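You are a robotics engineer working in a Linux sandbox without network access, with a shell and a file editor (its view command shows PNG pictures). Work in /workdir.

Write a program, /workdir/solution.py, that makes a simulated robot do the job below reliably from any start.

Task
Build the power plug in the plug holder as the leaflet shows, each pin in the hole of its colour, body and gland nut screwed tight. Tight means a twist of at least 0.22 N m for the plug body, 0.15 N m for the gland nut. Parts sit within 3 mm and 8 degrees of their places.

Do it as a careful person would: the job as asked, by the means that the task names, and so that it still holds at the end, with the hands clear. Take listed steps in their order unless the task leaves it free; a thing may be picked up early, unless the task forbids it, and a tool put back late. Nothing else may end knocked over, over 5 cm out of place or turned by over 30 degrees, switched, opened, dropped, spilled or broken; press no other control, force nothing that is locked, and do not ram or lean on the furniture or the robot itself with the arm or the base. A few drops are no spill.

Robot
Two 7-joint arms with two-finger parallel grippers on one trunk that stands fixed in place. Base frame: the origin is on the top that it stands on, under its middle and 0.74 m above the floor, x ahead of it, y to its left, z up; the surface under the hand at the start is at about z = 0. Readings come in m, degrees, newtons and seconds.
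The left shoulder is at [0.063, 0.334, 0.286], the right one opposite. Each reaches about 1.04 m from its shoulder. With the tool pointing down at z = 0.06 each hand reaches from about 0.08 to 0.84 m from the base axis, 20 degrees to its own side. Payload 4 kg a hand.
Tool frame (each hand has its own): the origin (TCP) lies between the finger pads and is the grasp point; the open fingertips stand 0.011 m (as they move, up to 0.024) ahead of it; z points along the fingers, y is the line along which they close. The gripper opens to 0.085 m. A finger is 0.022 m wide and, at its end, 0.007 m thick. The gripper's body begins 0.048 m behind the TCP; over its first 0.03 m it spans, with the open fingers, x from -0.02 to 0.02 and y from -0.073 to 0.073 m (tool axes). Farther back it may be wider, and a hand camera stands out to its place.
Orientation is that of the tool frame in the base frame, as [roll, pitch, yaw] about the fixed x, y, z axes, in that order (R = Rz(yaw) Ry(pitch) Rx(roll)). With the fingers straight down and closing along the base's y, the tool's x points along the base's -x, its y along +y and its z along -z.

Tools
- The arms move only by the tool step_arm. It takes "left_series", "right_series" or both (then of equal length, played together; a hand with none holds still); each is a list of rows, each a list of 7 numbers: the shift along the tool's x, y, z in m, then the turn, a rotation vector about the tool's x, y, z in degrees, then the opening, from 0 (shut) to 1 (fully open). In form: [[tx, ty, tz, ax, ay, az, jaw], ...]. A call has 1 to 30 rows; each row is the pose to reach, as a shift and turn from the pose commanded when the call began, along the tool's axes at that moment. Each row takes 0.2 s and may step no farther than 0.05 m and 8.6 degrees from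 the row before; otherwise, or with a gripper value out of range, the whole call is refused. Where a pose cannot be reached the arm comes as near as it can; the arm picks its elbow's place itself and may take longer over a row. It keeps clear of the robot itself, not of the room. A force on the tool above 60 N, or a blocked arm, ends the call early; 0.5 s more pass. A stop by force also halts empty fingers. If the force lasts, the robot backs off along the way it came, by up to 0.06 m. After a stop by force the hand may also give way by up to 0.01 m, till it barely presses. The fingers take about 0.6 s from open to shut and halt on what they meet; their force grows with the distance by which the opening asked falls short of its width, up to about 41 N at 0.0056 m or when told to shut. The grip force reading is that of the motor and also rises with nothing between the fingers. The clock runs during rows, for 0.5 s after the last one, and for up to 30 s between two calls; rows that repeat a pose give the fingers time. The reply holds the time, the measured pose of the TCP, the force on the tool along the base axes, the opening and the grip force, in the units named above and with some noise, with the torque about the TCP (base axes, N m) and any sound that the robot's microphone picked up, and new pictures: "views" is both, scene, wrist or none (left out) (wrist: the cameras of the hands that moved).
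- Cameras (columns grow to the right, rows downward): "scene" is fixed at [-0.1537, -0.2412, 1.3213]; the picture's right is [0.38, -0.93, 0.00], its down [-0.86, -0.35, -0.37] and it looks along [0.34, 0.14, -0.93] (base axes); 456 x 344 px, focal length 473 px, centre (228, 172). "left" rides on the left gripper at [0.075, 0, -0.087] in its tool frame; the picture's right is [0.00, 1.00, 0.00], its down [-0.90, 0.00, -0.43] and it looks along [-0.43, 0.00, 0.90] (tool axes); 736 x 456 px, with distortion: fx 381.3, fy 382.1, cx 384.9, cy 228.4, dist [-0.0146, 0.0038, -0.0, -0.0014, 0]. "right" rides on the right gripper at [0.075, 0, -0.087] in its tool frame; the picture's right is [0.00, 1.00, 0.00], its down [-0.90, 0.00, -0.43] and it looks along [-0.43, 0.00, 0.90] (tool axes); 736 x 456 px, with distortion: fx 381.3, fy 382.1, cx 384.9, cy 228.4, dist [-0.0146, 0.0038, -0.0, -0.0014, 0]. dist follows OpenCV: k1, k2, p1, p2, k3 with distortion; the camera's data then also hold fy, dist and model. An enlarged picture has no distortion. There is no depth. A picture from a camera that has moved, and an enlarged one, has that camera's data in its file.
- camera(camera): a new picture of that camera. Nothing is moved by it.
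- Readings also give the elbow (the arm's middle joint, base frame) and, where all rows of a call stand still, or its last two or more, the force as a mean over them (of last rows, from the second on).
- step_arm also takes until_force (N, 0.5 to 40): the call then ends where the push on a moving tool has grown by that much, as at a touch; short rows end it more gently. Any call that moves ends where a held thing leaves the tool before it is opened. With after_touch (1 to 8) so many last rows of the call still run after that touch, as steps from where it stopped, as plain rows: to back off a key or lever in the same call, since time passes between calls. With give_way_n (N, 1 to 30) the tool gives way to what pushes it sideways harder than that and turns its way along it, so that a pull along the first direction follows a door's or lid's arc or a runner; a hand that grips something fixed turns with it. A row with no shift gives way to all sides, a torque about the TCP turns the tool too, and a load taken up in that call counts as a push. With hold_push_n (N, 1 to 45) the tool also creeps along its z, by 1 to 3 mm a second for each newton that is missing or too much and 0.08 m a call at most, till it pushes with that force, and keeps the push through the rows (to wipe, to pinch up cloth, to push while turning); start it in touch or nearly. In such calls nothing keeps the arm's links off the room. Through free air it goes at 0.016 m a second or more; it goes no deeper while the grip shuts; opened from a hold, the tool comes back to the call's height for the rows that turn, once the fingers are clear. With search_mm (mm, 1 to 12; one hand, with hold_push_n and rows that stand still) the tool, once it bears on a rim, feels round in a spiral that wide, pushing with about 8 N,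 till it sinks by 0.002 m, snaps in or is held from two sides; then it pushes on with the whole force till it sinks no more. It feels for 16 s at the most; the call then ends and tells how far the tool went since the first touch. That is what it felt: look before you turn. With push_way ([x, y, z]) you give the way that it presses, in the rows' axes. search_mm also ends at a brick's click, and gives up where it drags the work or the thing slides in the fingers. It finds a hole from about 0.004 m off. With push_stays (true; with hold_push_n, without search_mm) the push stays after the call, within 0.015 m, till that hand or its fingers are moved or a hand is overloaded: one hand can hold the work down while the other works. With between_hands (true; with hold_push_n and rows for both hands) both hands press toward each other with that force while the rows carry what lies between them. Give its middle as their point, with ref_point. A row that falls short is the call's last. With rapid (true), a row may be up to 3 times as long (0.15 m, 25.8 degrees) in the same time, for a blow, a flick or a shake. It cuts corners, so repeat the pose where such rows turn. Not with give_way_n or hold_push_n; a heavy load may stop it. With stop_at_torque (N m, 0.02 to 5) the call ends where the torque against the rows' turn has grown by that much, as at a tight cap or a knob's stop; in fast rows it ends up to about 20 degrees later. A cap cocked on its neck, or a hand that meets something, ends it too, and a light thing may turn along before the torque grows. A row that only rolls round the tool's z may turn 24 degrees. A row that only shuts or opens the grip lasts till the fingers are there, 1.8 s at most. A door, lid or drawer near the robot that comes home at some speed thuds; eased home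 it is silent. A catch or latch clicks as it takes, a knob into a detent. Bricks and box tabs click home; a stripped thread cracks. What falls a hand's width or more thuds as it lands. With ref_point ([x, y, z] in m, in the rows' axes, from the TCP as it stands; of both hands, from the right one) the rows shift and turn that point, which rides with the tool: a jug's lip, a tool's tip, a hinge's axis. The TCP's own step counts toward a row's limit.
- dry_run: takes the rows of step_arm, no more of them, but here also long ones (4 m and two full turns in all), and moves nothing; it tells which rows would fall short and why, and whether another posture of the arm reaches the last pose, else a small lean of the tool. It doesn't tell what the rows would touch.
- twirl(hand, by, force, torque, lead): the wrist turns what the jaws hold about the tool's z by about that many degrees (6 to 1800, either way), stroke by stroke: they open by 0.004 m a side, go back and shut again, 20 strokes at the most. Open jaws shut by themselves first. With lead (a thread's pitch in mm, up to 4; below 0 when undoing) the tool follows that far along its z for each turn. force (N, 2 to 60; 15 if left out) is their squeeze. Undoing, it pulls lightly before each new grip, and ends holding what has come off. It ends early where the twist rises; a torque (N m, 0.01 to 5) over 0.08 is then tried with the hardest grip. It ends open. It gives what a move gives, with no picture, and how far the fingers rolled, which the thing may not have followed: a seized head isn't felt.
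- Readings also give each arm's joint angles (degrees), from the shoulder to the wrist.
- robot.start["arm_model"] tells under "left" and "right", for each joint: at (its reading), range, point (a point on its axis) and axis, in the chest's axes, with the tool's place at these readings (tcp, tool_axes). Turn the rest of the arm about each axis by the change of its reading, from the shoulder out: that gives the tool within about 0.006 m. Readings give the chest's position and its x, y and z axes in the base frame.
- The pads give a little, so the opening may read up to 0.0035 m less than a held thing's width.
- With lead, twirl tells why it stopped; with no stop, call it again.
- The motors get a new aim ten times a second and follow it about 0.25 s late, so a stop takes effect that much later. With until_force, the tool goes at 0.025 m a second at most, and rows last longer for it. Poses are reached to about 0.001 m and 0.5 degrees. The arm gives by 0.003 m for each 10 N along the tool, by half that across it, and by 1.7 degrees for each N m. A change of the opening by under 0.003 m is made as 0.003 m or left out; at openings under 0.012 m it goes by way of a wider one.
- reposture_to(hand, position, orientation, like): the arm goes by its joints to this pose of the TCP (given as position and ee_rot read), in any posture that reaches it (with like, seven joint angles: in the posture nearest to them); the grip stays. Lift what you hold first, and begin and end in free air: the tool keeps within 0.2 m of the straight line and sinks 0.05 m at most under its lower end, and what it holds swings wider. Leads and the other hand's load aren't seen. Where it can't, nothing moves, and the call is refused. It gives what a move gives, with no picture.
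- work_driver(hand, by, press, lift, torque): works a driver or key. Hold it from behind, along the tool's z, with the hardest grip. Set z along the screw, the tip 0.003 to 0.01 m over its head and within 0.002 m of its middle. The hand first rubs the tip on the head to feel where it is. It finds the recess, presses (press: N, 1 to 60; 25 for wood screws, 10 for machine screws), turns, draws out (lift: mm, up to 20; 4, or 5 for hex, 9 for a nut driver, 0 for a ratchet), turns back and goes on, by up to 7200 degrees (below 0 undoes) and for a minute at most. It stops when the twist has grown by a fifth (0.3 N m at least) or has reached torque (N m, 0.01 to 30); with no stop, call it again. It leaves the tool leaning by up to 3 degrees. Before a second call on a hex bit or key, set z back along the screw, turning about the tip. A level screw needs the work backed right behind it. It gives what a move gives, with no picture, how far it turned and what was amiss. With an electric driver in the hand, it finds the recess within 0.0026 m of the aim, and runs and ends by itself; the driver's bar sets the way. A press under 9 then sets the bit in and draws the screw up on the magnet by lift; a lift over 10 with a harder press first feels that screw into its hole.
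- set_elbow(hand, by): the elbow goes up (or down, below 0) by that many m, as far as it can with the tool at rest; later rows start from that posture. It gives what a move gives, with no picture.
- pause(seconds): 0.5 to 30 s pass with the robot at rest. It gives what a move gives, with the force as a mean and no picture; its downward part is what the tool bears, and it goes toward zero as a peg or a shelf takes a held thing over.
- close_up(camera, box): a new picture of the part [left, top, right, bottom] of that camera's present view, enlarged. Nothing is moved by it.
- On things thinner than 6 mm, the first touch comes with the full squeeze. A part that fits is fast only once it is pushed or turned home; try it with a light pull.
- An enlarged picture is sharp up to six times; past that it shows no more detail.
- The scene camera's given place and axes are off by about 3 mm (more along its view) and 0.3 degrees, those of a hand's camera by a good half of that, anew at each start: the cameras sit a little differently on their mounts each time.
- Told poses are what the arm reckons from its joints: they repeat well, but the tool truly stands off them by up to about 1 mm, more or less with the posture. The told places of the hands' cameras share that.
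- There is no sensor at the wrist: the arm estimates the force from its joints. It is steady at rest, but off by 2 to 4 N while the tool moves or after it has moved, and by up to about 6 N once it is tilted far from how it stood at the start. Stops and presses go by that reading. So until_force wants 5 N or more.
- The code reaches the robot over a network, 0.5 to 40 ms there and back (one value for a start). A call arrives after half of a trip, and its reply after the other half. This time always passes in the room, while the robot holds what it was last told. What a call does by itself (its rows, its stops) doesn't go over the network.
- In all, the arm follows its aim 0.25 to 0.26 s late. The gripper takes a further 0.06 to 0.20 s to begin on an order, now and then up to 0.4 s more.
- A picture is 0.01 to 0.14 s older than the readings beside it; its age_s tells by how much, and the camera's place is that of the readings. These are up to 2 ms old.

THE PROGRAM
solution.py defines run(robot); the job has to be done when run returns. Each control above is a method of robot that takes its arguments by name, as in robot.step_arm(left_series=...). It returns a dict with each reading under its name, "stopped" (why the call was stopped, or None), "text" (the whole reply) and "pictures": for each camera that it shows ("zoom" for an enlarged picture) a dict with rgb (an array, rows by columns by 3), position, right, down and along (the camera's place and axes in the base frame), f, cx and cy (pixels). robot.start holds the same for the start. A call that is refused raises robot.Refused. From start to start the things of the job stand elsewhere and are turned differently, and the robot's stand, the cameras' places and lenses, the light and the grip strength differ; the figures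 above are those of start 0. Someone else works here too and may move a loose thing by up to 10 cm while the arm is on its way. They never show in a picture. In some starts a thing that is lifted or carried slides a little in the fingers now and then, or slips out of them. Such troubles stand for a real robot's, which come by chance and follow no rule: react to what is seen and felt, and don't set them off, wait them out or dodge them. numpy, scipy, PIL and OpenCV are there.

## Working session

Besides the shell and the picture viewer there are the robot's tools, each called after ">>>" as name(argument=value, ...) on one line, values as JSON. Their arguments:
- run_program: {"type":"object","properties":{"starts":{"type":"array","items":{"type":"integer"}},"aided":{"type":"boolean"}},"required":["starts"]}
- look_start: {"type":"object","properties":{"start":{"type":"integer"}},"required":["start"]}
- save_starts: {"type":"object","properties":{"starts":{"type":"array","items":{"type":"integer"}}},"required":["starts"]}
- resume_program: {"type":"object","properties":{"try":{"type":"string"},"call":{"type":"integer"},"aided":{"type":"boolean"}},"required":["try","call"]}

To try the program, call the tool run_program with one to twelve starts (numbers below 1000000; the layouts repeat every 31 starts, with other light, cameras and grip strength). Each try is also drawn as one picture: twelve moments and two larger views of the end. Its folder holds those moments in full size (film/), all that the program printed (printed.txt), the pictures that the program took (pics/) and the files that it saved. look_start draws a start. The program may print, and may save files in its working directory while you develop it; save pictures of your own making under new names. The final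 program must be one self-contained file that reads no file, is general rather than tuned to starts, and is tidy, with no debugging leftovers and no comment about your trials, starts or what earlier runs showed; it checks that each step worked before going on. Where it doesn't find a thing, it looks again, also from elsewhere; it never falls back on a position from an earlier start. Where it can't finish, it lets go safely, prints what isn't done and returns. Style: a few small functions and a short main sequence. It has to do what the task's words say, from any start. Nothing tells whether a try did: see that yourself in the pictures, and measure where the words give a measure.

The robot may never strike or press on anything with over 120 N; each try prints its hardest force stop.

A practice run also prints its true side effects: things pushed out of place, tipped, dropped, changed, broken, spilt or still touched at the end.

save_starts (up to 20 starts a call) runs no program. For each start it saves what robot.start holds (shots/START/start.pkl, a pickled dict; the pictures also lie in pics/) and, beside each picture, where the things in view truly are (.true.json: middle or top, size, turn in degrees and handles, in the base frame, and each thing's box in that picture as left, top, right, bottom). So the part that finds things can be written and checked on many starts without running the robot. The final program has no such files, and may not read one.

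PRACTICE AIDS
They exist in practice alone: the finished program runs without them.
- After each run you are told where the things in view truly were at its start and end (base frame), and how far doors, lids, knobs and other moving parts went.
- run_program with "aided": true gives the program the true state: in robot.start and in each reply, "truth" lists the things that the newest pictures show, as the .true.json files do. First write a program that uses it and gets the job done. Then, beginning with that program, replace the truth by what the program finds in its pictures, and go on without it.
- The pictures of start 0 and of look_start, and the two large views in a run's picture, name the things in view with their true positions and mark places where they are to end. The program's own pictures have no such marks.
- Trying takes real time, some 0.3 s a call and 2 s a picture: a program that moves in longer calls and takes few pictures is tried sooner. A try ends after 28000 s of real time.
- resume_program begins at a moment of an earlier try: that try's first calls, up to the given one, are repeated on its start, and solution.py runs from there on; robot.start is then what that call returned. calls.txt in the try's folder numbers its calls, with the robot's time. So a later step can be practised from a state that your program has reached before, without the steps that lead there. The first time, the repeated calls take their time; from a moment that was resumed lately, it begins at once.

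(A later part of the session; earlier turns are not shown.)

```bash
cd /workdir; cat src/3_vision.py src/5_room.py
```

```text
# ---------------------------------------------------------------- measuring by edges

class Camera:
    """A pinhole camera. The mount corrects its told pose."""

    def __init__(self, picture, mount=np.eye(4)):
        self.lens = np.array([[picture["f"], 0, picture["cx"]], [0, picture.get("fy", picture["f"]), picture["cy"]], [0, 0, 1.0]])
        self.lens[:2, 2] -= 0.5
        self.size = np.array(picture["rgb"].shape[1::-1])
        axes = Rotation.from_matrix(np.array([picture["right"], picture["down"], picture["along"]]).T).as_matrix()
        self.pose = frame(picture["position"], axes) @ mount

    eye = property(lambda self: self.pose[:3, 3])

    def at(self, pose):
        moved = copy.copy(self)
        moved.pose = pose
        return moved

    def pixels(self, points):
        seen = (np.asarray(points) - self.eye) @ self.pose[:3, :3] @ self.lens.T
        return seen[..., :2] / np.maximum(seen[..., 2:], 1e-6)

    def at_height(self, pixels, z):
        rays = np.insert(np.asarray(pixels, float), 2, 1, axis=-1) @ inv(self.lens).T @ self.pose[:3, :3].T
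        return self.eye + rays * ((z - self.eye[2]) / rays[..., 2:])

    def shows(self, pixels, border=2):
        return ((pixels >= border) & (pixels < self.size - border)).all(-1)


class View(Camera):
    """A picture together with its camera."""

    def __init__(self, picture, mount=np.eye(4)):
        super().__init__(picture, mount)
        self.rgb = np.ascontiguousarray(picture["rgb"])
        if "dist" in picture:
            self.rgb = cv2.undistort(self.rgb, self.lens, np.array(picture["dist"], float))
        tone = cv2.GaussianBlur(np.sqrt(self.rgb.astype(np.float32) / 255 + 0.01), (0, 0), 0.8)
        self.slopes = [cv2.Sobel(tone, cv2.CV_32F, i, 1 - i, scale=1 / 8) for i in (1, 0)]

    def contrast(self, pixels, normals):
        """How sharply the colour changes along the normals, and not across them."""
        du, dv = (sample(slope, pixels) for slope in self.slopes)
        along = np.linalg.norm(du * normals[..., :1] + dv * normals[..., 1:], axis=-1)
        across = np.linalg.norm(dv * normals[..., :1] - du * normals[..., 1:], axis=-1)
        return np.maximum(along - across, 0)


def sample(image, pixels):
    grid = pixels.reshape(-1, pixels.shape[-2], 2).astype(np.float32)
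    return cv2.remap(image, grid, None, cv2.INTER_LINEAR).reshape(pixels.shape[:-1] + image.shape[2:])


def visible_edges(view, pieces, hiding=()):
    """The edges of the (shape, pose) pieces that neither they nor the hiding ones cover."""
    edges = np.concatenate([carry(pose, shape.edges(carry(inv(pose), view.eye))) for shape, pose in pieces])
    edges = edges[view.shows(view.pixels(edges[:, 0]))]
    rays = view.eye - edges[:, 0]
    steps = np.r_[0.0004:0.004:0.0006, 0.004:0.13:0.0016][:, None, None]
    probes = edges[:, 0] + steps * rays / np.linalg.norm(rays, axis=1, keepdims=True)
    free = np.ones(len(edges), bool)
    for shape, pose in [*pieces, *hiding]:
        free &= ~shape.holds(carry(inv(pose), probes)).any(0)
    return edges[free]


def traces(view, edges):
    """Where the edges lie in the picture, and their normals there."""
    ends = view.pixels(edges)
    normals = (ends[:, 1] - ends[:, 0])[:, ::-1] * [1, -1]
    return ends.mean(1), normals / (np.linalg.norm(normals, axis=1, keepdims=True) + 1e-9)


def sway(view, points, pivot):
    """How the points move in the picture with each of the six motions about the pivot."""
    return np.stack([view.pixels(carry(nudge(six, pivot), points)) - view.pixels(points) for six in 1e-5 * np.eye(6)], -1) / 1e-5


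def best_shift(view, edges, pivot, spread):
    """The motion, within the spread, whose shift in the picture lays the edges on most contrast."""
    if not hasattr(view, "maps"):
        du, dv = (cv2.resize(slope, None, fx=0.5, fy=0.5, interpolation=cv2.INTER_AREA) for slope in view.slopes)
        power = [np.linalg.norm(du * np.cos(a) + dv * np.sin(a), axis=2) for a in np.arange(12) * np.pi / 12]
        clear = [np.maximum(power[i] - power[i - 6], 0) for i in range(12)]
        view.maps = np.stack([cv2.GaussianBlur(c / (c + 0.015), (0, 0), 1.0) for c in clear])
    pixels, normals = traces(view, edges)
    gain = sway(view, edges[:, 0], pivot).mean(0) * spread
    cover = gain @ gain.T + np.eye(2)
    wide, high = np.minimum(1.5 * np.sqrt(np.diag(cover)), 100).astype(int)
    maps = np.pad(view.maps, ((0, 0), (high, high + 1), (wide, wide + 1)))
    kinds = np.round(np.arctan2(normals[:, 1], normals[:, 0]) * 12 / np.pi).astype(int) % 12
    votes = sum(maps[k, v:v + 2 * high + 1, u:u + 2 * wide + 1] for k, (u, v) in zip(kinds, np.round((pixels - 0.5) / 2).astype(int)))
    shifts = 2.0 * np.stack(np.meshgrid(np.arange(-wide, wide + 1), np.arange(-high, high + 1)), -1)
    votes = votes * (1 - 0.02 * np.sum(shifts @ inv(cover) * shifts, -1))
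    best = np.unravel_index(votes.argmax(), votes.shape)
    return spread * (gain.T @ np.linalg.solve(cover, shifts[best])), votes[best] / len(edges)


def fit(view, pieces, pivot, spread, hiding=(), tries=(np.zeros(6),)):
    """The motion that lays the pieces on the picture's edges, and the share of their edges found there.

    The spread holds the doubt about the pose, in mm and degrees along the axes of the pivot."""
    spread = np.r_[np.array(spread[:3]) / 1000, np.radians(spread[3:])]
    starts = []
    for six in tries:
        edges = visible_edges(view, [(shape, nudge(six, pivot) @ pose) for shape, pose in pieces], hiding)
        if len(edges) > 20:
            shift, votes = best_shift(view, edges, pivot, spread * [1, 1, 1, 0, 0, 0])
            starts.append((votes, six + shift, six))
    results = [(0.0, np.eye(4))]
    for _, six, prior in sorted(starts, key=lambda start: -start[0])[:3]:
        for width in (6, 4, 2.5, 1.5):
            edges = visible_edges(view, [(shape, nudge(six, pivot) @ pose) for shape, pose in pieces], hiding)
            if len(edges) < 20:
                break
            pixels, normals = traces(view, edges)
            gain = np.einsum("ni,nij->nj", normals, sway(view, edges[:, 0], pivot)) * spread
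            offsets = np.linspace(-3 * width, 3 * width, 31)
            contrast = view.contrast(pixels[:, None] + offsets[:, None] * normals[:, None], normals[:, None])
            step = np.zeros(6)
            for _ in range(6):
                near = contrast ** 2 * np.exp(-0.5 * ((offsets - (gain @ step)[:, None]) / width) ** 2) + 1e-12
                weight = near.max(1) / (near.max(1) + 0.015 ** 2) / width ** 2
                pull = gain.T @ (weight * (near @ offsets) / near.sum(1)) - 4 * (six - prior) / (spread + 1e-12)
                step = np.linalg.solve(gain.T * weight @ gain + 4 * np.eye(6), pull)
            six = six + step * spread
        else:
            peak = contrast[:, 12:19].max(1)
            results.append((np.mean(peak / (peak + 0.01) * (peak >= 0.8 * contrast[:, 5:26].max(1))), nudge(six, pivot)))
    return max(results, key=lambda result: result[0])[::-1]



# ---------------------------------------------------------------- room to move

def block_gap(points, block):
    """The distance of the points from a block (half length, half width, rounding, bottom, top)."""
    length, width, rounding, bottom, top = block
    x, y = np.abs(points[..., 0]) - length, np.abs(points[..., 1]) - width
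    side = np.hypot(np.maximum(x, 0), np.maximum(y, 0)) + np.minimum(np.maximum(x, y), 0) - rounding
    end = np.maximum(bottom - points[..., 2], points[..., 2] - top)
    return np.hypot(np.maximum(side, 0), np.maximum(end, 0)) + np.minimum(np.maximum(side, end), 0)


def ball_gap(balls, others):
    """The least distance between two sets of balls (x, y, z, radius)."""
    balls, others = balls[..., :, None, :], others[..., None, :, :]
    return (np.linalg.norm(balls[..., :3] - others[..., :3], axis=-1) - balls[..., 3] - others[..., 3]).min((-1, -2))


def carry_balls(poses, balls):
    centres = balls[:, :3] @ poses[..., :3, :3].swapaxes(-1, -2) + poses[..., None, :3, 3]
    return np.concatenate([centres, np.broadcast_to(balls[:, 3:], centres.shape[:-1] + (1,))], -1)


def rod(start, end, radius, count):
    return np.insert(np.linspace(start, end, count, axis=-2), 3, radius, axis=-1)


class Bench:
    """What stands on the bench, as far as it has been seen."""
    CELL = 0.01
    GRID = np.stack(np.meshgrid(np.arange(-0.5, 1, CELL), np.arange(-1.1, 1.1, CELL), 0.0, indexing="ij"), -1)[:, :, 0]
    MAST = [(np.eye(4), (0, 0, 0.052, 0, 0.05)), (np.eye(4), (0, 0, 0.035, 0, 0.1)),
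            (frame((-0.02, 0, 0)), (0.093, 0.028, 0, 0.085, 0.11)), (frame((0, 0, 0.1)) @ turn("y", -10.5), (0, 0, 0.026, 0, 0.75)),
            (frame((-0.12, 0, 0)), (0.04, 0.09, 0.06, 0.8, 1.1))]
    HEIGHTS = (0.16, 0.28, 2.0)  # of what may stand at the stock's front, a little behind it, and far behind or beside the bench

    def __init__(self):
        self.things, self.views = [], []
        self.floor = 0.15
        self.mat = np.zeros(self.GRID.shape[:2], bool)
        self.fence_off(self.GRID[..., 0] > 0.4, -0.7, 0.5)

    def fence_off(self, stock, right, left):
        """Keep the arms from the stock's cells and all behind them, and from beyond the bench's two ends."""
        x, y, stock = self.GRID[..., 0], self.GRID[..., 1], np.logical_or.accumulate(stock)
        front, behind, far = (np.pad(stock, ((cells, 0), (0, 0)))[:len(stock)] for cells in (0, 7, 18))
        far |= (x > 0.05) & ((y < right) | (y > left))
        self.fences = [self.CELL * (distance_transform_edt(~cells) - 0.5) for cells in (front, behind, far)]

    def cells(self, points):
        cell = np.round((points[..., :2] - self.GRID[0, 0, :2]) / self.CELL).astype(int)
        return tuple(np.moveaxis(np.clip(cell, 0, np.array(self.mat.shape) - 1), -1, 0))

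    def gap(self, balls, ignore=()):
        """The distance of each ball from whatever stands about, but for the things to ignore."""
        points, cells = balls[..., :3], self.cells(balls)
        gaps = np.min([np.hypot(np.maximum(fence[cells], 0), np.maximum(points[..., 2] - height, 0))
                       for fence, height in zip(self.fences, self.HEIGHTS)], 0)
        for pose, block in self.MAST:
            gaps = np.minimum(gaps, block_gap(carry(inv(pose), points), block))
        low = points[..., 2] - balls[..., 3] < 0.24
        near = gaps[low]
        for thing in self.things:
            if thing.pose is not None and thing not in ignore:
                local = carry(inv(thing.pose), points[low])
                near = np.min([near, *(block_gap(local, block) for block in thing.shape.blocks)], 0)
        gaps[low] = near
        return np.minimum(gaps, points[..., 2] - self.floor) - balls[..., 3]


class Arm:
    """An arm's joints, from the robot's own model."""
    MARGINS = np.radians([4, 4, 4, 2, 4, 3, 8])

    def __init__(self, model, chest):
        self.at = np.radians(model["at"])
        self.low, self.high = np.radians(model["range"]).T + [self.MARGINS, -self.MARGINS]
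        self.points = np.array(model["point"]) + chest
        self.axes = np.array(model["axis"]) / np.linalg.norm(model["axis"], axis=1)[:, None]
        self.tool = frame(np.array(model["tcp"]) + chest, Rotation.from_matrix(np.array(model["tool_axes"]).T).as_matrix())
        self.base = self.points[0] * [1, 1, 0]
        self.column = np.vstack([rod(self.base + [0, 0, 0.02], self.base + [0, 0, 0.22], 0.05, 9),
                                 [*self.base[:2], self.points[1, 2], 0.068], [*(self.base + [-0.05, 0, 0.03]), 0.045]])
        low, high = self.low.copy(), self.high.copy()
        low[1:3], high[2] = np.radians([-40, -25]), np.radians(25)
        self.stock = np.random.default_rng(0).uniform(low, high, (30000, 7))
        self.index = KDTree(self.traits(self.forward(self.stock)[2]))

    @staticmethod
    def traits(tools):
        return np.hstack([tools[:, :3, 3] - 0.31 * tools[:, :3, 2], 0.15 * tools[:, :3, 2], 0.08 * tools[:, :3, 0]])

    def forward(self, postures):
        """The joints' places and axes, and the tool's pose, for each posture."""
        spin, shift = np.tile(np.eye(3), (len(postures), 1, 1)), np.zeros((len(postures), 3))
        points, axes = [], []
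        for point, axis, angles in zip(self.points, self.axes, (postures - self.at).T[..., None, None]):
            points.append(spin @ point + shift)
            axes.append(spin @ axis)
            cross = np.cross(np.eye(3), axis)
            spin = spin @ (np.eye(3) + np.sin(angles) * cross + (1 - np.cos(angles)) * (cross @ cross))
            shift = points[-1] - spin @ point
        tools = np.tile(np.eye(4), (len(postures), 1, 1))
        tools[:, :3, :3], tools[:, :3, 3] = spin @ self.tool[:3, :3], spin @ self.tool[:3, 3] + shift
        return np.stack(points, 1), np.stack(axes, 1), tools

    def guesses(self, goals, count):
        """Postures with the elbow up that bring the tool near each goal."""
        return self.stock[self.index.query(self.traits(goals), count)[1]].reshape(-1, 7)

    def solve(self, goals, postures):
        """The postures near the given ones that reach the goals, and which of them do."""
        postures, left = postures.copy(), np.arange(len(goals))
        for _ in range(25):
            points, axes, tools = self.forward(postures[left])
            spins = Rotation.from_matrix(goals[left, :3, :3] @ tools[:, :3, :3].swapaxes(1, 2)).as_rotvec()
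            miss = np.hstack([goals[left, :3, 3] - tools[:, :3, 3], 0.3 * spins])
            gain = np.concatenate([np.cross(axes, tools[:, None, :3, 3] - points), 0.3 * axes], 2)
            step = (gain @ np.linalg.solve(gain.swapaxes(1, 2) @ gain + 1e-4 * np.eye(6), miss[..., None]))[..., 0]
            step /= np.maximum(1, np.abs(step).max(1, keepdims=True) / 0.4)
            postures[left] = np.clip(postures[left] + step, self.low, self.high)
            left = left[np.linalg.norm(miss, axis=1) > 5e-4]
            if not len(left):
                break
        return postures, ~np.isin(np.arange(len(goals)), left)

    def links(self, postures):
        """Balls that cover the upper arm, the forearm and the wrist; and the tool's poses."""
        points, _, tools = self.forward(postures)
        return (rod(points[:, 1], points[:, 3], 0.06, 9), rod(points[:, 3], points[:, 5], 0.055, 8)[:, 1:],
                rod(points[:, 5], tools[:, :3, 3] - 0.15 * tools[:, :3, 2], 0.048, 6)[:, 1:], tools)
```

```bash
cd /workdir; cat src/6_hand.py dev/s_main.py
```

```text
# ---------------------------------------------------------------- a hand

@dataclass
class Way:
    """Tool poses in a straight run, the last of which a hand can travel to in the given posture."""
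    hand: "Hand"
    poses: np.ndarray
    posture: np.ndarray
    cost: float


class Hand:
    CAMERA = frame((0.075, 0, -0.0873)) @ turn("zy", [90, -25.47])
    PARKED = np.radians([0, -40, 0, 50, 0, 90, 0])  # drawn back above its own base

    def __init__(self, robot, side, bench):
        self.robot, self.side, self.bench, self.reply = robot, side, bench, robot.start
        self.arm = Arm(robot.start["arm_model"][side], np.array(robot.start["chest position"]))
        self.lens = Camera(robot.start["pictures"][side])
        self.aim, self.jaw = self.pose, Fingers.OPEN
        self.mount, self.mount_score = np.eye(4), 0.3
        self.other = self.held = self.grasp = None
        self.parked, self.barred = False, []

    pose = property(lambda self: frame(self.reading("position")) @ turn("xyz", self.reading("ee_rot")))
    posture = property(lambda self: np.radians(self.reading("joint angles")))
    opening = property(lambda self: self.reading("opening"))
    fingers = property(lambda self: [(Fingers(self.opening), self.pose)])

    def reading(self, name):
        return self.reply[f"{self.side}_{name}"]

    # ------------------------------------------------------------ clearance

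    def balls(self, posture):
        """Balls that cover the whole arm."""
        *links, tools = self.arm.links(posture[None])
        return np.vstack([self.arm.column, *(link[0] for link in links), carry_balls(tools[0], Fingers(0.085).balls()[-16:])])

    def gaps(self, postures, balls, other, ignore=()):
        """The least distance of the arm, and of each of the tool's balls, from everything else."""
        upper, fore, wrist, tools = self.arm.links(postures)
        tool, arm = carry_balls(tools, balls), np.concatenate([upper[:, 2:], fore, wrist], 1)
        front = np.concatenate([wrist, tool], 1)
        own = np.minimum(ball_gap(front, self.arm.column), ball_gap(front[:, 2:], upper))
        robot = np.minimum(own, ball_gap(np.concatenate([arm, tool], 1), other))
        return np.minimum(robot, self.bench.gap(arm).min(1)), self.bench.gap(tool, ignore)

    def ways(self, runs, openings, ignore=(), load=np.zeros((0, 4))):
        """The best way along each run of tool poses, or None where the arm can't follow it or has no room."""
        runs, ways = np.asarray(runs), [None] * len(runs)
        balls = np.vstack([*(Fingers(opening).balls() for opening in openings), load])
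        roomy = self.bench.gap(carry_balls(runs, balls), ignore).min((1, 2)) > 0
        for pose in self.barred:
            roomy &= np.abs(runs[:, 0] - pose).max((1, 2)) > 0.05
        which = np.repeat(np.flatnonzero(roomy), 5)
        if not len(which):
            return ways
        postures, costs = self.arm.guesses(runs[roomy, 0], 5), np.zeros(len(which))
        other = self.other.balls(self.PARKED)
        for step in range(runs.shape[1]):
            postures, good = self.arm.solve(runs[which, step], postures)
            arm, tool = self.gaps(postures, balls, other, ignore)
            tight = np.minimum(arm, (tool + np.where(balls[:, 3] < 0.01, 0.01, 0)).min(1))
            slack = np.minimum(postures - self.arm.low, self.arm.high - postures).min(1)
            costs = np.maximum(costs, 2 * np.maximum(1 - tight / 0.02, 0) + np.maximum(1 - slack / 0.15, 0))
            good &= arm > 0.002
            which, postures, costs = which[good], postures[good], costs[good]
            if not len(which):
                return ways
        costs += 0.5 * np.abs(postures[:, 2]) + 0.04 * np.abs(postures - self.posture).sum(1)
        for best in np.argsort(-costs):
            ways[which[best]] = Way(self, runs[which[best]], postures[best], costs[best])
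        return ways

    def load(self):
        """Balls that cover the held part, in the tool frame."""
        return carry_balls(inv(self.grasp), self.held.shape.balls) if self.held else np.zeros((0, 4))

    def route(self, goal):
        """Postures that lead clear of everything from here to the goal."""
        balls, other = np.vstack([Fingers(self.opening).balls(), self.load()]), self.other.balls(self.other.posture)
        ends = np.array([self.posture, goal])
        tools = self.arm.forward(ends)[2]
        raised = [self.arm.solve(lift(height) @ tools, ends)[0] for height in (0.06, 0.14, 0.25)]
        stock = self.arm.stock[:4000]
        stock = stock[self.arm.forward(stock)[2][:, 2, 3] > 0.3]
        detours = stock[np.argsort(np.linalg.norm((stock - ends[:, None]) * [3, 3, 2, 2, 1, 1, 0.5], axis=2).sum(0))[:25]]
        routes = [[], *([a, b] for a, b in raised), *([a, via, b] for via in detours for a, b in raised[:2])]
        for margin, vias in itertools.product((0.025, 0.008, 0), routes):
            corners = [ends[0], *vias, goal]
            path = np.vstack([np.linspace(a, b, 2 + int(np.abs(b - a).max() / 0.04)) for a, b in itertools.pairwise(corners)])
            arm, tool = self.gaps(path, balls, other, [self.held])
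            gaps, steps = np.minimum(arm, tool.min(1)), np.arange(len(path))
            ramps = np.minimum(gaps[0] + 0.002 * np.maximum(steps - 6, 0), gaps[-1] + 0.002 * np.maximum(steps[::-1] - 6, 0))
            if (gaps > np.minimum(margin, ramps - 0.002)).all():
                return corners
        raise Trouble(f"no clear route for the {self.side} arm")

    # ------------------------------------------------------------ moving

    def call(self, tool, **arguments):
        try:
            self.reply = getattr(self.robot, tool)(**arguments)
        except self.robot.Refused as refusal:
            raise Trouble(f"{tool} was refused: {refusal}") from None
        stopped = self.reply["stopped"]
        if stopped:
            self.aim = self.pose
        if self.held and not self.held.fills(self.opening):
            part, self.held = self.held, None
            part.pose, part.last_seen = None, self.pose[:3, 3]
            raise Trouble(f"the {part.name} slipped out of the fingers")
        return stopped

    def move(self, goal, force=None, step=0.04, rest=0, **options):
        """Go straight to the goal; with a force, only till the tool meets it. Tells whether it stopped short."""
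        change = inv(self.aim) @ goal
        count = int(np.clip(np.ceil(max(np.linalg.norm(change[:3, 3]) / step, np.linalg.norm(rotvec(change)) / 8)), 1, 30 - rest))
        shares = np.minimum(np.arange(1, count + rest + 1) / count, 1)
        rows = [[*(share * change[:3, 3]), *(share * rotvec(change)), self.jaw / Fingers.OPEN] for share in shares]
        self.aim = goal
        if force:
            options["until_force"] = force
        return bool(self.call("step_arm", views="none", **{f"{self.side}_series": rows}, **options))

    def grip(self, opening):
        self.jaw = min(opening, Fingers.OPEN)
        self.move(self.aim, rest=1)

    def let_go(self, opening):
        self.held = None
        self.grip(opening)

    def follow(self, corners, goal=None):
        """Go by the joints through the postures, in stages so short that the tool keeps to that path."""
        stages = np.vstack([np.linspace(a, b, 2 + int(np.abs(b - a)[:6].max() / 0.9))[1:] for a, b in itertools.pairwise(corners)])
        tools = self.arm.forward(stages)[2]
        if goal is not None:
            tools[-1] = goal
        for posture, tool in zip(stages, tools):
            angles = Rotation.from_matrix(tool[:3, :3]).as_euler("xyz", degrees=True)
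            stopped = self.call("reposture_to", hand=self.side, position=tool[:3, 3].tolist(), orientation=angles.tolist(),
                                like=np.degrees(posture).tolist())
            if stopped:
                raise Trouble(f"the {self.side} arm was stopped on its way: {stopped}")
            self.aim = tool

    def park(self):
        if not self.parked:
            self.follow(self.route(self.PARKED))
            self.parked = True

    def travel(self, way):
        """Go to the outer end of the way. A way that can't be reached is not planned again."""
        self.other.park()
        self.parked = False
        try:
            self.follow(self.route(way.posture), way.poses[-1])
        except Trouble:
            self.barred.append(way.poses[0])
            raise

    # ------------------------------------------------------------ looking

    def camera(self, tool):
        return self.lens.at(tool @ self.CAMERA)

    def glance(self):
        """The whole picture of the hand's camera. With the fingers open, it also tells how the camera sits."""
        self.call("pause", seconds=0.5)
        picture = self.robot.camera(camera=self.side)["pictures"][self.side]
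        if self.opening > Fingers.OPEN - 0.001:
            view = View(picture)
            motion, score = fit(view, [(Bare(Fingers(Fingers.OPEN)), self.pose)], view.pose, [1.2, 1.2, 2, 0.12, 0.12, 0.12])
            if score > self.mount_score:
                self.mount, self.mount_score = inv(view.pose) @ inv(motion) @ view.pose, score
        return View(picture, self.mount)

    def look(self, points):
        """An enlarged picture of the points."""
        self.call("pause", seconds=0.5)
        pixels, size = self.camera(self.pose).pixels(points), self.lens.size
        corner = np.clip(pixels.min(0) - 14, 0, size - 40)
        box = np.r_[corner, np.clip(pixels.max(0) + 14, corner + 40, size)].astype(int).tolist()
        return View(self.robot.close_up(camera=self.side, box=box)["pictures"]["zoom"], self.mount)

import pickle,time
np.set_printoptions(suppress=True, linewidth=200, precision=2)
def run(robot):
    bench=Bench(); hands=[Hand(robot,s,bench) for s in ('left','right')]
    hands[0].other,hands[1].other=hands[1],hands[0]
    for h in hands:
        p=h.aim.copy(); p[:3,3]+=[-0.1,0,0.1]; p[1,3]=np.clip(p[1,3],-0.36,0.36); h.move(p)
    out=[]
    for h in hands[::-1]:
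        s=np.sign(h.arm.base[1])
        for x,y,yaw in ((0.28,0.26,180),(0.08,0.14,0)):
            t=time.time()
            turns=np.array([0,20,-20,40,-40,180,160,200,90,-90])
            runs=[[frame((x,s*y,0.5))@pointing(yaw+a,-25.47)@frame(-h.CAMERA[:3,3])] for a in turns]
            ways=h.ways(runs,[0.085]); c=[w.cost+0.01*abs(a) if w else 99 for w,a in zip(ways,turns)]; w=ways[int(np.argmin(c))]
            t1=time.time()
            try: h.travel(w)
            except Trouble as e: print(e); continue
            v=h.glance(); print(h.side,turns[np.argmin(c)],round(min(c),2),np.degrees(h.posture).round(),h.reply['time'],round(time.time()-t1,1),h.mount[:3,3]*1000,round(h.mount_score,2))
            out.append(dict(rgb=v.rgb,lens=v.lens,pose=v.pose,tool=h.pose))
    hands[0].park()
    p=robot.camera(camera='scene')['pictures']['scene']; v=View(p); out.append(dict(rgb=v.rgb,lens=v.lens,pose=v.pose,tool=None))
    pickle.dump(out,open('views.pkl','wb'))
```

```bash
cd /workdir; cat dev/x_lib.py | sed -n 1,260p; cat dev/m.py; cat dev/xb.sh
```

```text
# ---- experiment library
import pickle, time
np.set_printoptions(suppress=True, linewidth=200, precision=2)
class Chain:
    def __init__(self, model, chest):
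        self.at = np.radians(model["at"])
        self.low, self.high = np.radians(model["range"]).T
        self.points = np.array(model["point"]) + chest
        self.axes = np.array(model["axis"]) / np.linalg.norm(model["axis"], axis=1)[:, None]
        self.tool = frame(np.array(model["tcp"]) + chest, Rotation.from_matrix(np.array(model["tool_axes"]).T).as_matrix())

    def forward(self, q):
        q = np.atleast_2d(q)
        rot, shift = np.tile(np.eye(3), (len(q), 1, 1)), np.zeros((len(q), 3))
        points, axes = [], []
        for i in range(7):
            points.append(rot @ self.points[i] + shift)
            axes.append(rot @ self.axes[i])
            k = np.cross(np.eye(3), self.axes[i])
            a = (q[:, i] - self.at[i])[:, None, None]
            rot = rot @ (np.eye(3) + np.sin(a) * k + (1 - np.cos(a)) * (k @ k))
            shift = points[-1] - rot @ self.points[i]
        tool = np.tile(np.eye(4), (len(q), 1, 1))
        tool[:, :3, :3], tool[:, :3, 3] = rot @ self.tool[:3, :3], rot @ self.tool[:3, 3] + shift
        return np.stack(points, 1), np.stack(axes, 1), tool

    def solve(self, goal, q, rounds=30):
        q = np.array(np.atleast_2d(q), float)
        goal = np.broadcast_to(goal, (len(q), 4, 4))
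        for _ in range(rounds):
            points, axes, tool = self.forward(q)
            miss = np.hstack([goal[:, :3, 3] - tool[:, :3, 3], 0.3 * Rotation.from_matrix(goal[:, :3, :3] @ tool[:, :3, :3].transpose(0, 2, 1)).as_rotvec()])
            jac = np.concatenate([np.cross(axes, tool[:, None, :3, 3] - points), 0.3 * axes], 2)
            step = (jac @ np.linalg.solve(jac.transpose(0, 2, 1) @ jac + 1e-4 * np.eye(6), miss[..., None]))[..., 0]
            q = np.clip(q + step / np.maximum(1, np.abs(step).max(1, keepdims=True) / 0.4), self.low + 0.05, self.high - 0.05)
        return q, np.linalg.norm(miss, axis=1) < 1e-3

def six(p): return np.r_[p[:3,3]*1000, rotvec(p)]
COUNT=[0]
def overlay(name, view, pieces, hiding=()):
    im=view.rgb[:,:,::-1].copy()
    for u in view.pixels(visible_edges(view,pieces,hiding).mean(1)): cv2.circle(im,tuple(np.int32(u*8)),5,(255,255,0),-1,cv2.LINE_AA,3)
    COUNT[0]+=1; cv2.imwrite(f'o{COUNT[0]:02d}_{name}.png',im[::-1,::-1])
CAM=frame((0.075,0,-0.0873),np.array([[0,1,0],[-0.9028,0,-0.43],[-0.43,0,0.9028]]).T)
class H:
    def __init__(s,robot,h):
        s.robot=robot;s.h=h;s.r=robot.start;s.aim=s.pose;s.jaw=1 if s.opening>0.08 else 0
        s.chain=Chain(MODEL[h],np.array(s.r['chest position'])); s.mount=np.eye(4)
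    q=property(lambda s: np.radians(s.r[s.h+'_joint angles']))
    pose=property(lambda s: frame(s.r[s.h+'_position'])@turn('xyz',s.r[s.h+'_ee_rot']))
    opening=property(lambda s: s.r[s.h+'_opening'])
    def move(s,goal,step=0.04,hold=0,**kw):
        d=inv(s.aim)@goal; rv=rotvec(d)
        n=int(min(30-hold,max(np.ceil(np.linalg.norm(d[:3,3])/step),np.ceil(np.linalg.norm(rv)/8),1)))
        rows=[list(d[:3,3]*(i+1)/n)+list(rv*(i+1)/n)+[s.jaw] for i in range(n)]
        rows+=rows[-1:]*hold
        s.r=s.robot.step_arm(**{s.h+'_series':rows},views='none',**kw); s.aim=goal.copy()
        if s.r['stopped']: print('   stopped:',s.r['stopped'][24:70]); s.aim=s.pose
        return s.r
    def grip(s,width):
        s.jaw=float(np.clip(width/0.085,0,1)); s.move(s.aim,hold=1)
    def goto(s,goal,w=0.3):
        rng=np.random.default_rng(0)
        q,ok=s.chain.solve(goal,np.vstack([s.q,rng.uniform(s.chain.low,s.chain.high,(200,7))*0.7]))
        q=q[ok]; el=s.chain.forward(q)[0][:,3,2]
        q=q[(-el*10+np.abs(q-s.q).sum(1)*w).argmin()]
        s.r=s.robot.reposture_to(hand=s.h,position=list(goal[:3,3]),orientation=list(Rotation.from_matrix(goal[:3,:3]).as_euler('xyz',degrees=True)),like=list(np.degrees(q)))
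        s.aim=goal.copy()
        if s.r['stopped']: print('   stopped:',s.r['stopped']); print(s.r['text'][:300]); s.aim=s.pose
    def show(s,tag=''):
        print(' ',tag,s.r['time'],'p',s.pose[:3,3]*1000,'err',six(inv(s.aim)@s.pose),'F',s.r[s.h+'_ft_force'],'T',s.r[s.h+'_torque'],'w',s.opening,s.r[s.h+'_finger_force'], s.r.get('sound',''))
    def look(s,points):
        s.r=s.robot.pause(seconds=0.5)
        d=carry(inv(s.pose@CAM),points); u=d[:,:2]/d[:,2:]*381.5+[384.9,228.4]
        box=np.clip(np.r_[u.min(0)-12,u.max(0)+12],0,[736,456,736,456]).astype(int).tolist()
        z=s.robot.close_up(camera=s.h,box=box)
        return View(z['pictures']['zoom'],s.mount)
    def calibrate(s):
        s.r=s.robot.pause(seconds=0.5); v=View(s.robot.camera(camera=s.h)['pictures'][s.h])
        m,sc=fit(v,[(Bare(Fingers(0.085)),s.pose)],v.pose,[1.2,1.2,2,.12,.12,.12]); s.mount=inv(v.pose)@inv(m)@v.pose
        print('mount',six(s.mount),round(sc,2))
    @property
    def fingers(s): return [(Fingers(s.opening),s.pose)]
def spins(period): return [np.r_[0,0,0,0,0,np.radians(a)] for a in period]
def locate(A,name,shape,pose,turns=(0,)):
    v=A.look(carry(pose,shape.hull)); m,sc=fit(v,[(shape,pose)],pose,[4,4,0.5,0.2,0.2,8],A.fingers,spins(turns))
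    print('locate',name,six(inv(pose)@m@pose),round(sc,2)); overlay(name,v,[(shape,m@pose)],A.fingers); return m@pose
def truth(robot,name):
    t=[t for t in TRUTH if name in t['name']][0]
    return frame(t['centre'][:2]+[t['foot_top_z'][0]])@turn('z',t['yaw']-90)
def pick(A,name,shape,pose,yaw,tipz,width,gap=0.02,lean=0,squeeze=0.0,turns=(0,),up=0.12,keyed=False):
    """returns tool pose in the part's frame"""
    G=lambda p: frame(p[:3,3])@lift(tipz)@pointing(yaw,lean)@lift(-Fingers(width).tip)
    A.jaw=1; A.move(A.aim,hold=1)
    A.goto(lift(up)@G(pose))
    for k in range(3):
        tr=A.robot.camera(camera=A.h)['truth']; tr=tr['things'] if isinstance(tr,dict) else tr
        t=[t for t in tr if name in t['name']][0]; print('truth',t['centre'],t['yaw'],t['tilt'])
        new=frame(t['centre'][:2]+[t['foot_top_z'][0]])@turn('z',t['yaw']-90)
        if keyed: yaw+=wrap(heading(new)-heading(pose))
        moved=np.linalg.norm((new-pose)[:3,3])>0.004; pose=new
        A.move(lift(shape.height-tipz+0.03)@G(pose))
        if k and not moved: break
    pose=locate(A,name,shape,pose,turns)
    A.jaw=min(1,(width+gap)/0.085); A.move(lift(shape.height-tipz+0.005)@G(pose),hold=2)
    A.move(G(pose),step=0.012); A.show('down')
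    A.grip(squeeze); A.show('gripped')
    g=inv(pose)@A.pose
    A.move(lift(up)@G(pose),step=0.03); A.show('lifted'); return g
def line_up(A,name,shape,g,stack,holder,seat,hover,keyed=False):
    """hover with the part's bottom `hover` above its seat, measure both"""
    A.move(lift(hover)@holder@seat@g,step=0.02)
    v=A.look(np.vstack([carry(A.pose@inv(g),shape.hull),carry(holder@stack[-1][1],stack[-1][0].hull),carry(holder@lift(.035),RING.hull*1.3)]))
    held=A.pose@inv(g); below=[(s,holder@p) for s,p in stack]
    m,sc=fit(v,[(shape,held)],A.pose,[1.5,0.5,1.5,0.3,2 if shape is not PIN else 0.1,2 if keyed else 0.01],A.fingers+below); held=m@held
    print('held',name,six(inv(A.pose)@m@A.pose),round(sc,2))
    m2,sc=fit(v,below,holder,[2,2,0.7,0.2,0.2,1],A.fingers+[(shape,held)]); print('stack',six(inv(holder)@m2@holder),round(sc,2)); holder=m2@holder
    overlay(name+'_hover',v,[(shape,held)]+[(s,holder@p) for s,p in stack],A.fingers)
    return inv(held)@A.pose,holder
def check(A,name,shape,stack,holder,seat):
    v=A.look(np.vstack([carry(holder@seat,shape.hull),carry(holder@lift(.035),RING.hull*1.3)]))
    below=[(s,holder@p) for s,p in stack]
    m2,sc=fit(v,below,holder,[2,2,0.7,0.2,0.2,1],A.fingers+[(shape,holder@seat)]); holder=m2@holder; below=[(s,holder@p) for s,p in stack]
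    m,sc2=fit(v,[(shape,holder@seat)],holder@seat,[1,1,4,1,1,4],A.fingers+below)
    print('check',name,six(inv(holder@seat)@m@holder@seat),round(sc,2),round(sc2,2))
    overlay(name+'_check',v,below+[(shape,m@holder@seat)],A.fingers)
    return inv(holder)@m@holder@seat

def fetch(A,name,shape,yaw,tipz,width,to,**kw):
    p=truth(None,name)
    for k in range(3):
        g=pick(A,name,shape,p,heading(p)+180 if kw.get('keyed') else yaw,tipz,width,**kw)
        if A.opening>0.7*width: A.goto(to(g)); A.show('carried')
        if A.opening>0.7*width: return g
        print('LOST',name)
def tell(A,*names):
    print([(t['name'][:9],t['centre'],t['tilt'],t['yaw']) for t in A.robot.camera(camera='scene')['truth']+A.robot.camera(camera=A.h)['truth'] if any(n in t['name'] for n in names)])
def full_stack(): return list(zip([HOLDER,SHELL,CARRIER],[np.eye(4),lift(.01),lift(.054)]))+[(PIN,frame(np.r_[h,21.5]/1000)) for h in HOLES]+[(RETAINER,lift(.086))]
def settle(A,goal,tol=0.00025):
    for k in range(4):
        A.r=A.robot.reposture_to(hand=A.h,position=list(goal[:3,3]),orientation=list(Rotation.from_matrix(goal[:3,:3]).as_euler('xyz',degrees=True)),like=list(np.degrees(A.q))); A.aim=goal
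        A.show('settle')
        if np.linalg.norm((A.pose-goal)[:2,3])<tol: break
def ring_trial(robot,depth,jaw,opened,roll=0):
    R=H(robot,'right'); R.mount=RM
    p=frame([0.1061,0.0292,0]); base=R.aim; holder=frame([0.2382,0.1252,0.0009])@turn('z',180); stack=full_stack(); below=[(s,holder@p) for s,p in stack]
    R.move(lift(0.02)@base); R.grip(0.016); wall=frame([0,0.0265,0.0250+0.008-depth-base[2,3]])@base
    R.move(lift(0.015)@wall); R.move(wall,step=0.005); R.grip(jaw); R.show('wall'); g=turn('z',180)@inv(p)@R.pose
    R.move(lift(0.12)@R.aim); R.goto(lift(0.062)@holder@lift(0.057)@g); held=R.pose@inv(g)
    v=R.look(np.vstack([carry(held,RING.hull),carry(holder@lift(.035),RING.hull*1.3)]))
    m,sc=fit(v,[(RING,held)],R.pose,[1.5,0.5,1.5,0.3,2,.01],R.fingers+below); held=m@held; print('ring',six(inv(R.pose)@held),sc)
    overlay('r',v,below+[(RING,held)],R.fingers)
    x=(inv(R.pose)@held)[0,3]
    goal=frame([0.2373,0.1253,0.1300+abs(roll)*0.0001])@pointing(180,0)@frame([-x,-0.0265,0])
    goal=nudge(np.r_[0,0,0,np.radians(roll),0,0],goal@frame([0,0,0.022]))@goal
    R.move(lift(0.004)@goal); R.move(goal,hold=1); R.show('at')
    R.grip(opened); R.move(lift(0.03)@R.aim);  print([(t['centre'],t['tilt']) for t in robot.camera(camera='right')['truth'] if 'ring' in t['name']])
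def say(robot,cam,name):
    print('   truth',[(t['centre'],t['tilt'],t['foot_top_z']) for t in robot.camera(camera=cam)['truth'] if name in t['name']])
def trim(A,goal,tol=0.0002):
    """correct the landing error in x,y by offsetting the aim"""
    for k in range(5):
        e=(goal-A.pose)[:3,3]*[1,1,0]
        if np.linalg.norm(e)<tol: break
        A.move(frame(e)@A.aim,hold=1); print('   trim',(goal-A.pose)[:3,3]*1000)
def inner_trial(robot,depth=0.004,wide=0.038,off=(0,0)):
    R=H(robot,'right'); R.mount=RM
    base=R.aim; holder=frame([0.2382,0.1252,0.0009])@turn('z',180); stack=full_stack(); below=[(s,holder@p) for s,p in stack]
    R.move(lift(0.02)@base); R.grip(0.026); low=lift(Fingers(0.033).tip+0.0008+0.008-depth-base[2,3])@base
    R.move(lift(0.015)@low); R.move(low,step=0.005); R.grip(wide); R.show('inside'); g=turn('z',180)@inv(frame(list(R.pose[:2,3])+[0.0008]))@R.pose
    R.move(lift(0.12)@R.aim); R.show('up'); say(robot,'right','ring'); R.goto(lift(0.056)@holder@lift(0.057)@g); held=R.pose@inv(g)
    v=R.look(np.vstack([carry(held,RING.hull),carry(holder@lift(.035),RING.hull*1.3)]))
    m,sc=fit(v,[(RING,held)],R.pose,[1.5,1.5,1.5,1,1,.01],R.fingers+below); held=m@held; print('ring',six(inv(R.pose)@held),sc)
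    m2,sc=fit(v,below,holder,[2,2,0.7,0.2,0.2,1],R.fingers+[(RING,held)]); print('stack',six(inv(holder)@m2@holder),round(sc,2)); holder=m2@holder; below=[(s,holder@p) for s,p in stack]
    m3,sc=fit(v,below[1:2],holder,[1,1,0.1,0.1,0.1,1],R.fingers+[(RING,held)]+below[2:]); print('shell',six(inv(holder)@m3@holder),round(sc,2))
    overlay('r',v,below+[(RING,held)],R.fingers)
    axis=carry(m3@holder,[0,0,0.074]); d=axis-held[:3,3]
    goal=frame([d[0]+off[0],d[1]+off[1],0.1045+0.0009+0.001+Fingers(0.033).tip-R.pose[2,3]])@R.pose
    R.move(goal,hold=1); trim(R,goal); R.show('at')
    R.grip(0.02); R.move(lift(0.03)@R.aim); say(robot,'right','ring')
    v=R.look(carry(holder@lift(.06),RING.hull*1.3)); overlay('after',v,below[8:],R.fingers)
def hooked(high,angle=16):
    return turn('z',high)@frame([-0.0015*angle/16,0,0.061+0.029*np.sin(np.radians(angle))*1.12])@turn('y',-angle)@lift(-0.004)@turn('z',-high)
def ring_state(R,holder,stack):
    below=[(s,holder@p) for s,p in stack]
    v=R.look(np.vstack([carry(holder@lift(.05),RING.hull*1.3),carry(holder@lift(.1),RING.hull)]))
    m2,sc=fit(v,below,holder,[2,2,0.7,0.2,0.2,1],R.fingers+[(RING,holder@lift(.057))]); holder=m2@holder; below=[(s,holder@p) for s,p in stack]; print('stack',six(holder),round(sc,2))
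    res=[]
    for p in [lift(.057)]+[hooked(a,14) for a in range(0,360,45)]:
        m,sc=fit(v,[(RING,holder@p)],holder@p@lift(.004),[.7,.7,2,4,4,.01],R.fingers+below); res.append((sc,m@holder@p))
    print([round(s,2) for s,_ in res])
    sc,p=max(res,key=lambda r:r[0]); high=np.degrees(np.arctan2(-p[1,2],-p[0,2]))
    print('ring',six(inv(holder)@p@lift(.004))[:3],'tilt',tilt(p),'high',high,round(sc,2)); overlay('state',v,[(RING,p)],R.fingers+below)
    return p,high,holder
def stroke(R,holder,high,r=0.0283,z0=0.057,z1=0.070):
    W=0.075; R.grip(W); yaw=heading(R.pose)+180; yaw=np.degrees(np.arctan2(R.pose[1,1],R.pose[0,1]))-90; yaw+=wrap(high-90-yaw,180)
    u=np.array([np.cos(np.radians(high)),np.sin(np.radians(high)),0])
    at=lambda r,z: frame(holder[:3,3]+u*(W/2-r))@lift(z+Fingers(W).tip)@pointing(yaw,0)
    R.move(at(W/2,0.125)); R.move(at(0.034,z0),step=0.02); R.move(at(r,z0),step=0.003); R.show('in'); say(R.robot,R.h,'ring')
    R.move(at(r,(z0+z1)/2),step=0.002); R.show('half'); say(R.robot,R.h,'ring')
    R.move(at(r,z1),step=0.002); R.show('up'); say(R.robot,R.h,'ring')
    R.move(at(W/2,z1),step=0.004); say(R.robot,R.h,'ring'); R.move(at(W/2,0.125))
def true(robot,cam,name):
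    return [t for t in robot.camera(camera=cam)['truth'] if name in t['name']][0]
def brief(robot,cam,*names):
    print('   truth',[(t['name'][-5:],t['centre'],t['tilt'],t['yaw'],t['foot_top_z']) for t in robot.camera(camera=cam)['truth'] if any(n in t['name'] for n in names)])
def twirl(A,**kw):
    A.r=A.robot.twirl(hand=A.h,**kw); A.aim=A.pose; A.jaw=A.opening/0.085
    print('twirl',kw,'|',A.r['stopped'],'|',[l for l in A.r['text'].split('\n') if not l.startswith(('left_','right_','chest','time'))]); A.show()
import sys,cv2,numpy as np
out,cols,w=sys.argv[1],int(sys.argv[2]),int(sys.argv[3])
ims=[]
for f in sys.argv[4:]:
    im=cv2.imread(f); h=int(w*454/736)
    s=min(w/im.shape[1],h/im.shape[0]); im=cv2.resize(im,None,fx=s,fy=s,interpolation=cv2.INTER_AREA)
    c=np.zeros((h,w,3),np.uint8); c[:min(h,im.shape[0]),:min(w,im.shape[1])]=im[:h,:w]
    cv2.putText(c,f.split('/')[-1][:-4],(5,16),0,0.5,(255,255,0),1); ims.append(c)
while len(ims)%cols: ims.append(np.zeros_like(ims[0]))
cv2.imwrite(out,np.vstack([np.hstack(ims[i:i+cols]) for i in range(0,len(ims),cols)]))
cd /workdir; cat src/1_geometry.py src/2_shapes.py src/3_vision.py dev/x_data.py dev/x_lib.py dev/x_main.py > solution.py; python3 -c "import solution"
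```

```bash
cd /workdir; ls runs/033_start28 runs/033_start28/pics runs/032_start28/pics; python3 dev/m.py dev/a.png 2 736 $(ls runs/033_start28/pics/*left*.png runs/033_start28/pics/*right*.png | grep -v 000_ | head -4); cat shots/28/pics/000_scene.true.json | head -c 2500
```

```text
runs/032_start28/pics:
000_left.json
000_left.png
000_right.json
000_right.png
000_scene.json
000_scene.png
013_right.json
013_right.png
018_right.json
018_right.png
026_right.json
026_right.png
041_right.json
041_right.png
051_left.json
051_left.png
056_left.json
056_left.png
064_left.json
064_left.png

runs/033_start28:
calls.txt
film
film.png
pics
printed.txt
solution.py
views.pkl

runs/033_start28/pics:
000_left.json
000_left.png
000_right.json
000_right.png
000_scene.json
000_scene.png
010_right.json
010_right.png
014_right.json
014_right.png
022_left.json
022_left.png
026_left.json
026_left.png
030_scene.json
030_scene.png
{"time_s": 0.0, "things": [{"name": "plug shell", "centre": [0.277, 0.132, 0.032], "size": [0.059, 0.062, 0.064], "yaw": -82.0, "tilt": 0, "foot_top_z": [0.0, 0.064], "box": [160, 208, 179, 231]}, {"name": "contact carrier", "centre": [0.05, -0.098, 0.015], "size": [0.045, 0.047, 0.03], "yaw": -12.0, "tilt": 0, "foot_top_z": [0.0, 0.03], "box": [259, 217, 273, 233]}, {"name": "pin retainer", "centre": [0.292, 0.253, 0.006], "size": [0.048, 0.048, 0.012], "yaw": 93.0, "tilt": 0, "foot_top_z": [0.0, 0.012], "box": [132, 235, 147, 250]}, {"name": "sealing ring", "centre": [0.323, -0.003, 0.004], "size": [0.059, 0.059, 0.008], "yaw": 134.0, "tilt": 0, "foot_top_z": [0.0, 0.008], "box": [186, 185, 202, 200]}, {"name": "clamping cage", "centre": [0.232, -0.228, 0.012], "size": [0.028, 0.028, 0.024], "yaw": -167.0, "tilt": 0, "foot_top_z": [0.0, 0.024], "box": [251, 167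, 259, 177]}, {"name": "cable grommet", "centre": [0.262, -0.133, 0.013], "size": [0.027, 0.027, 0.025], "yaw": 104.0, "tilt": 0, "foot_top_z": [0.0, 0.025], "box": [228, 176, 235, 185]}, {"name": "plug body", "centre": [-0.037, 0.13, 0.03], "size": [0.059, 0.059, 0.079], "yaw": 161.0, "tilt": 90, "foot_top_z": [0.0, 0.059], "box": [219, 274, 247, 307]}, {"name": "gland nut", "centre": [0.31, -0.376, 0.017], "size": [0.045, 0.045, 0.033], "yaw": -100.0, "tilt": 0, "foot_top_z": [0.0, 0.033], "box": [261, 133, 273, 146]}, {"name": "leaflet", "centre": [0.508, -0.094, 0.133], "size": [0.42, 0.193, 0.265], "yaw": -96.0, "tilt": 0, "foot_top_z": [0.0, 0.265], "box": [110, 69, 238, 193]}, {"name": "parts carton", "centre": [0.555, -0.49, 0.075], "size": [0.28, 0.2, 0.15], "yaw": -92.0, "tilt": 0, "foot_top_z": [0.0, 0.15], "box": [216, 50, 286, 126]}, {"name": "parts carton", "centre": [0.555, 0.31, 0.075], "size": [0.28, 0.2, 0.15], "yaw": -87.0, "tilt": 0, "foot_top_z": [0.0, 0.15], "box": [12, 147, 95, 247]}]}
```

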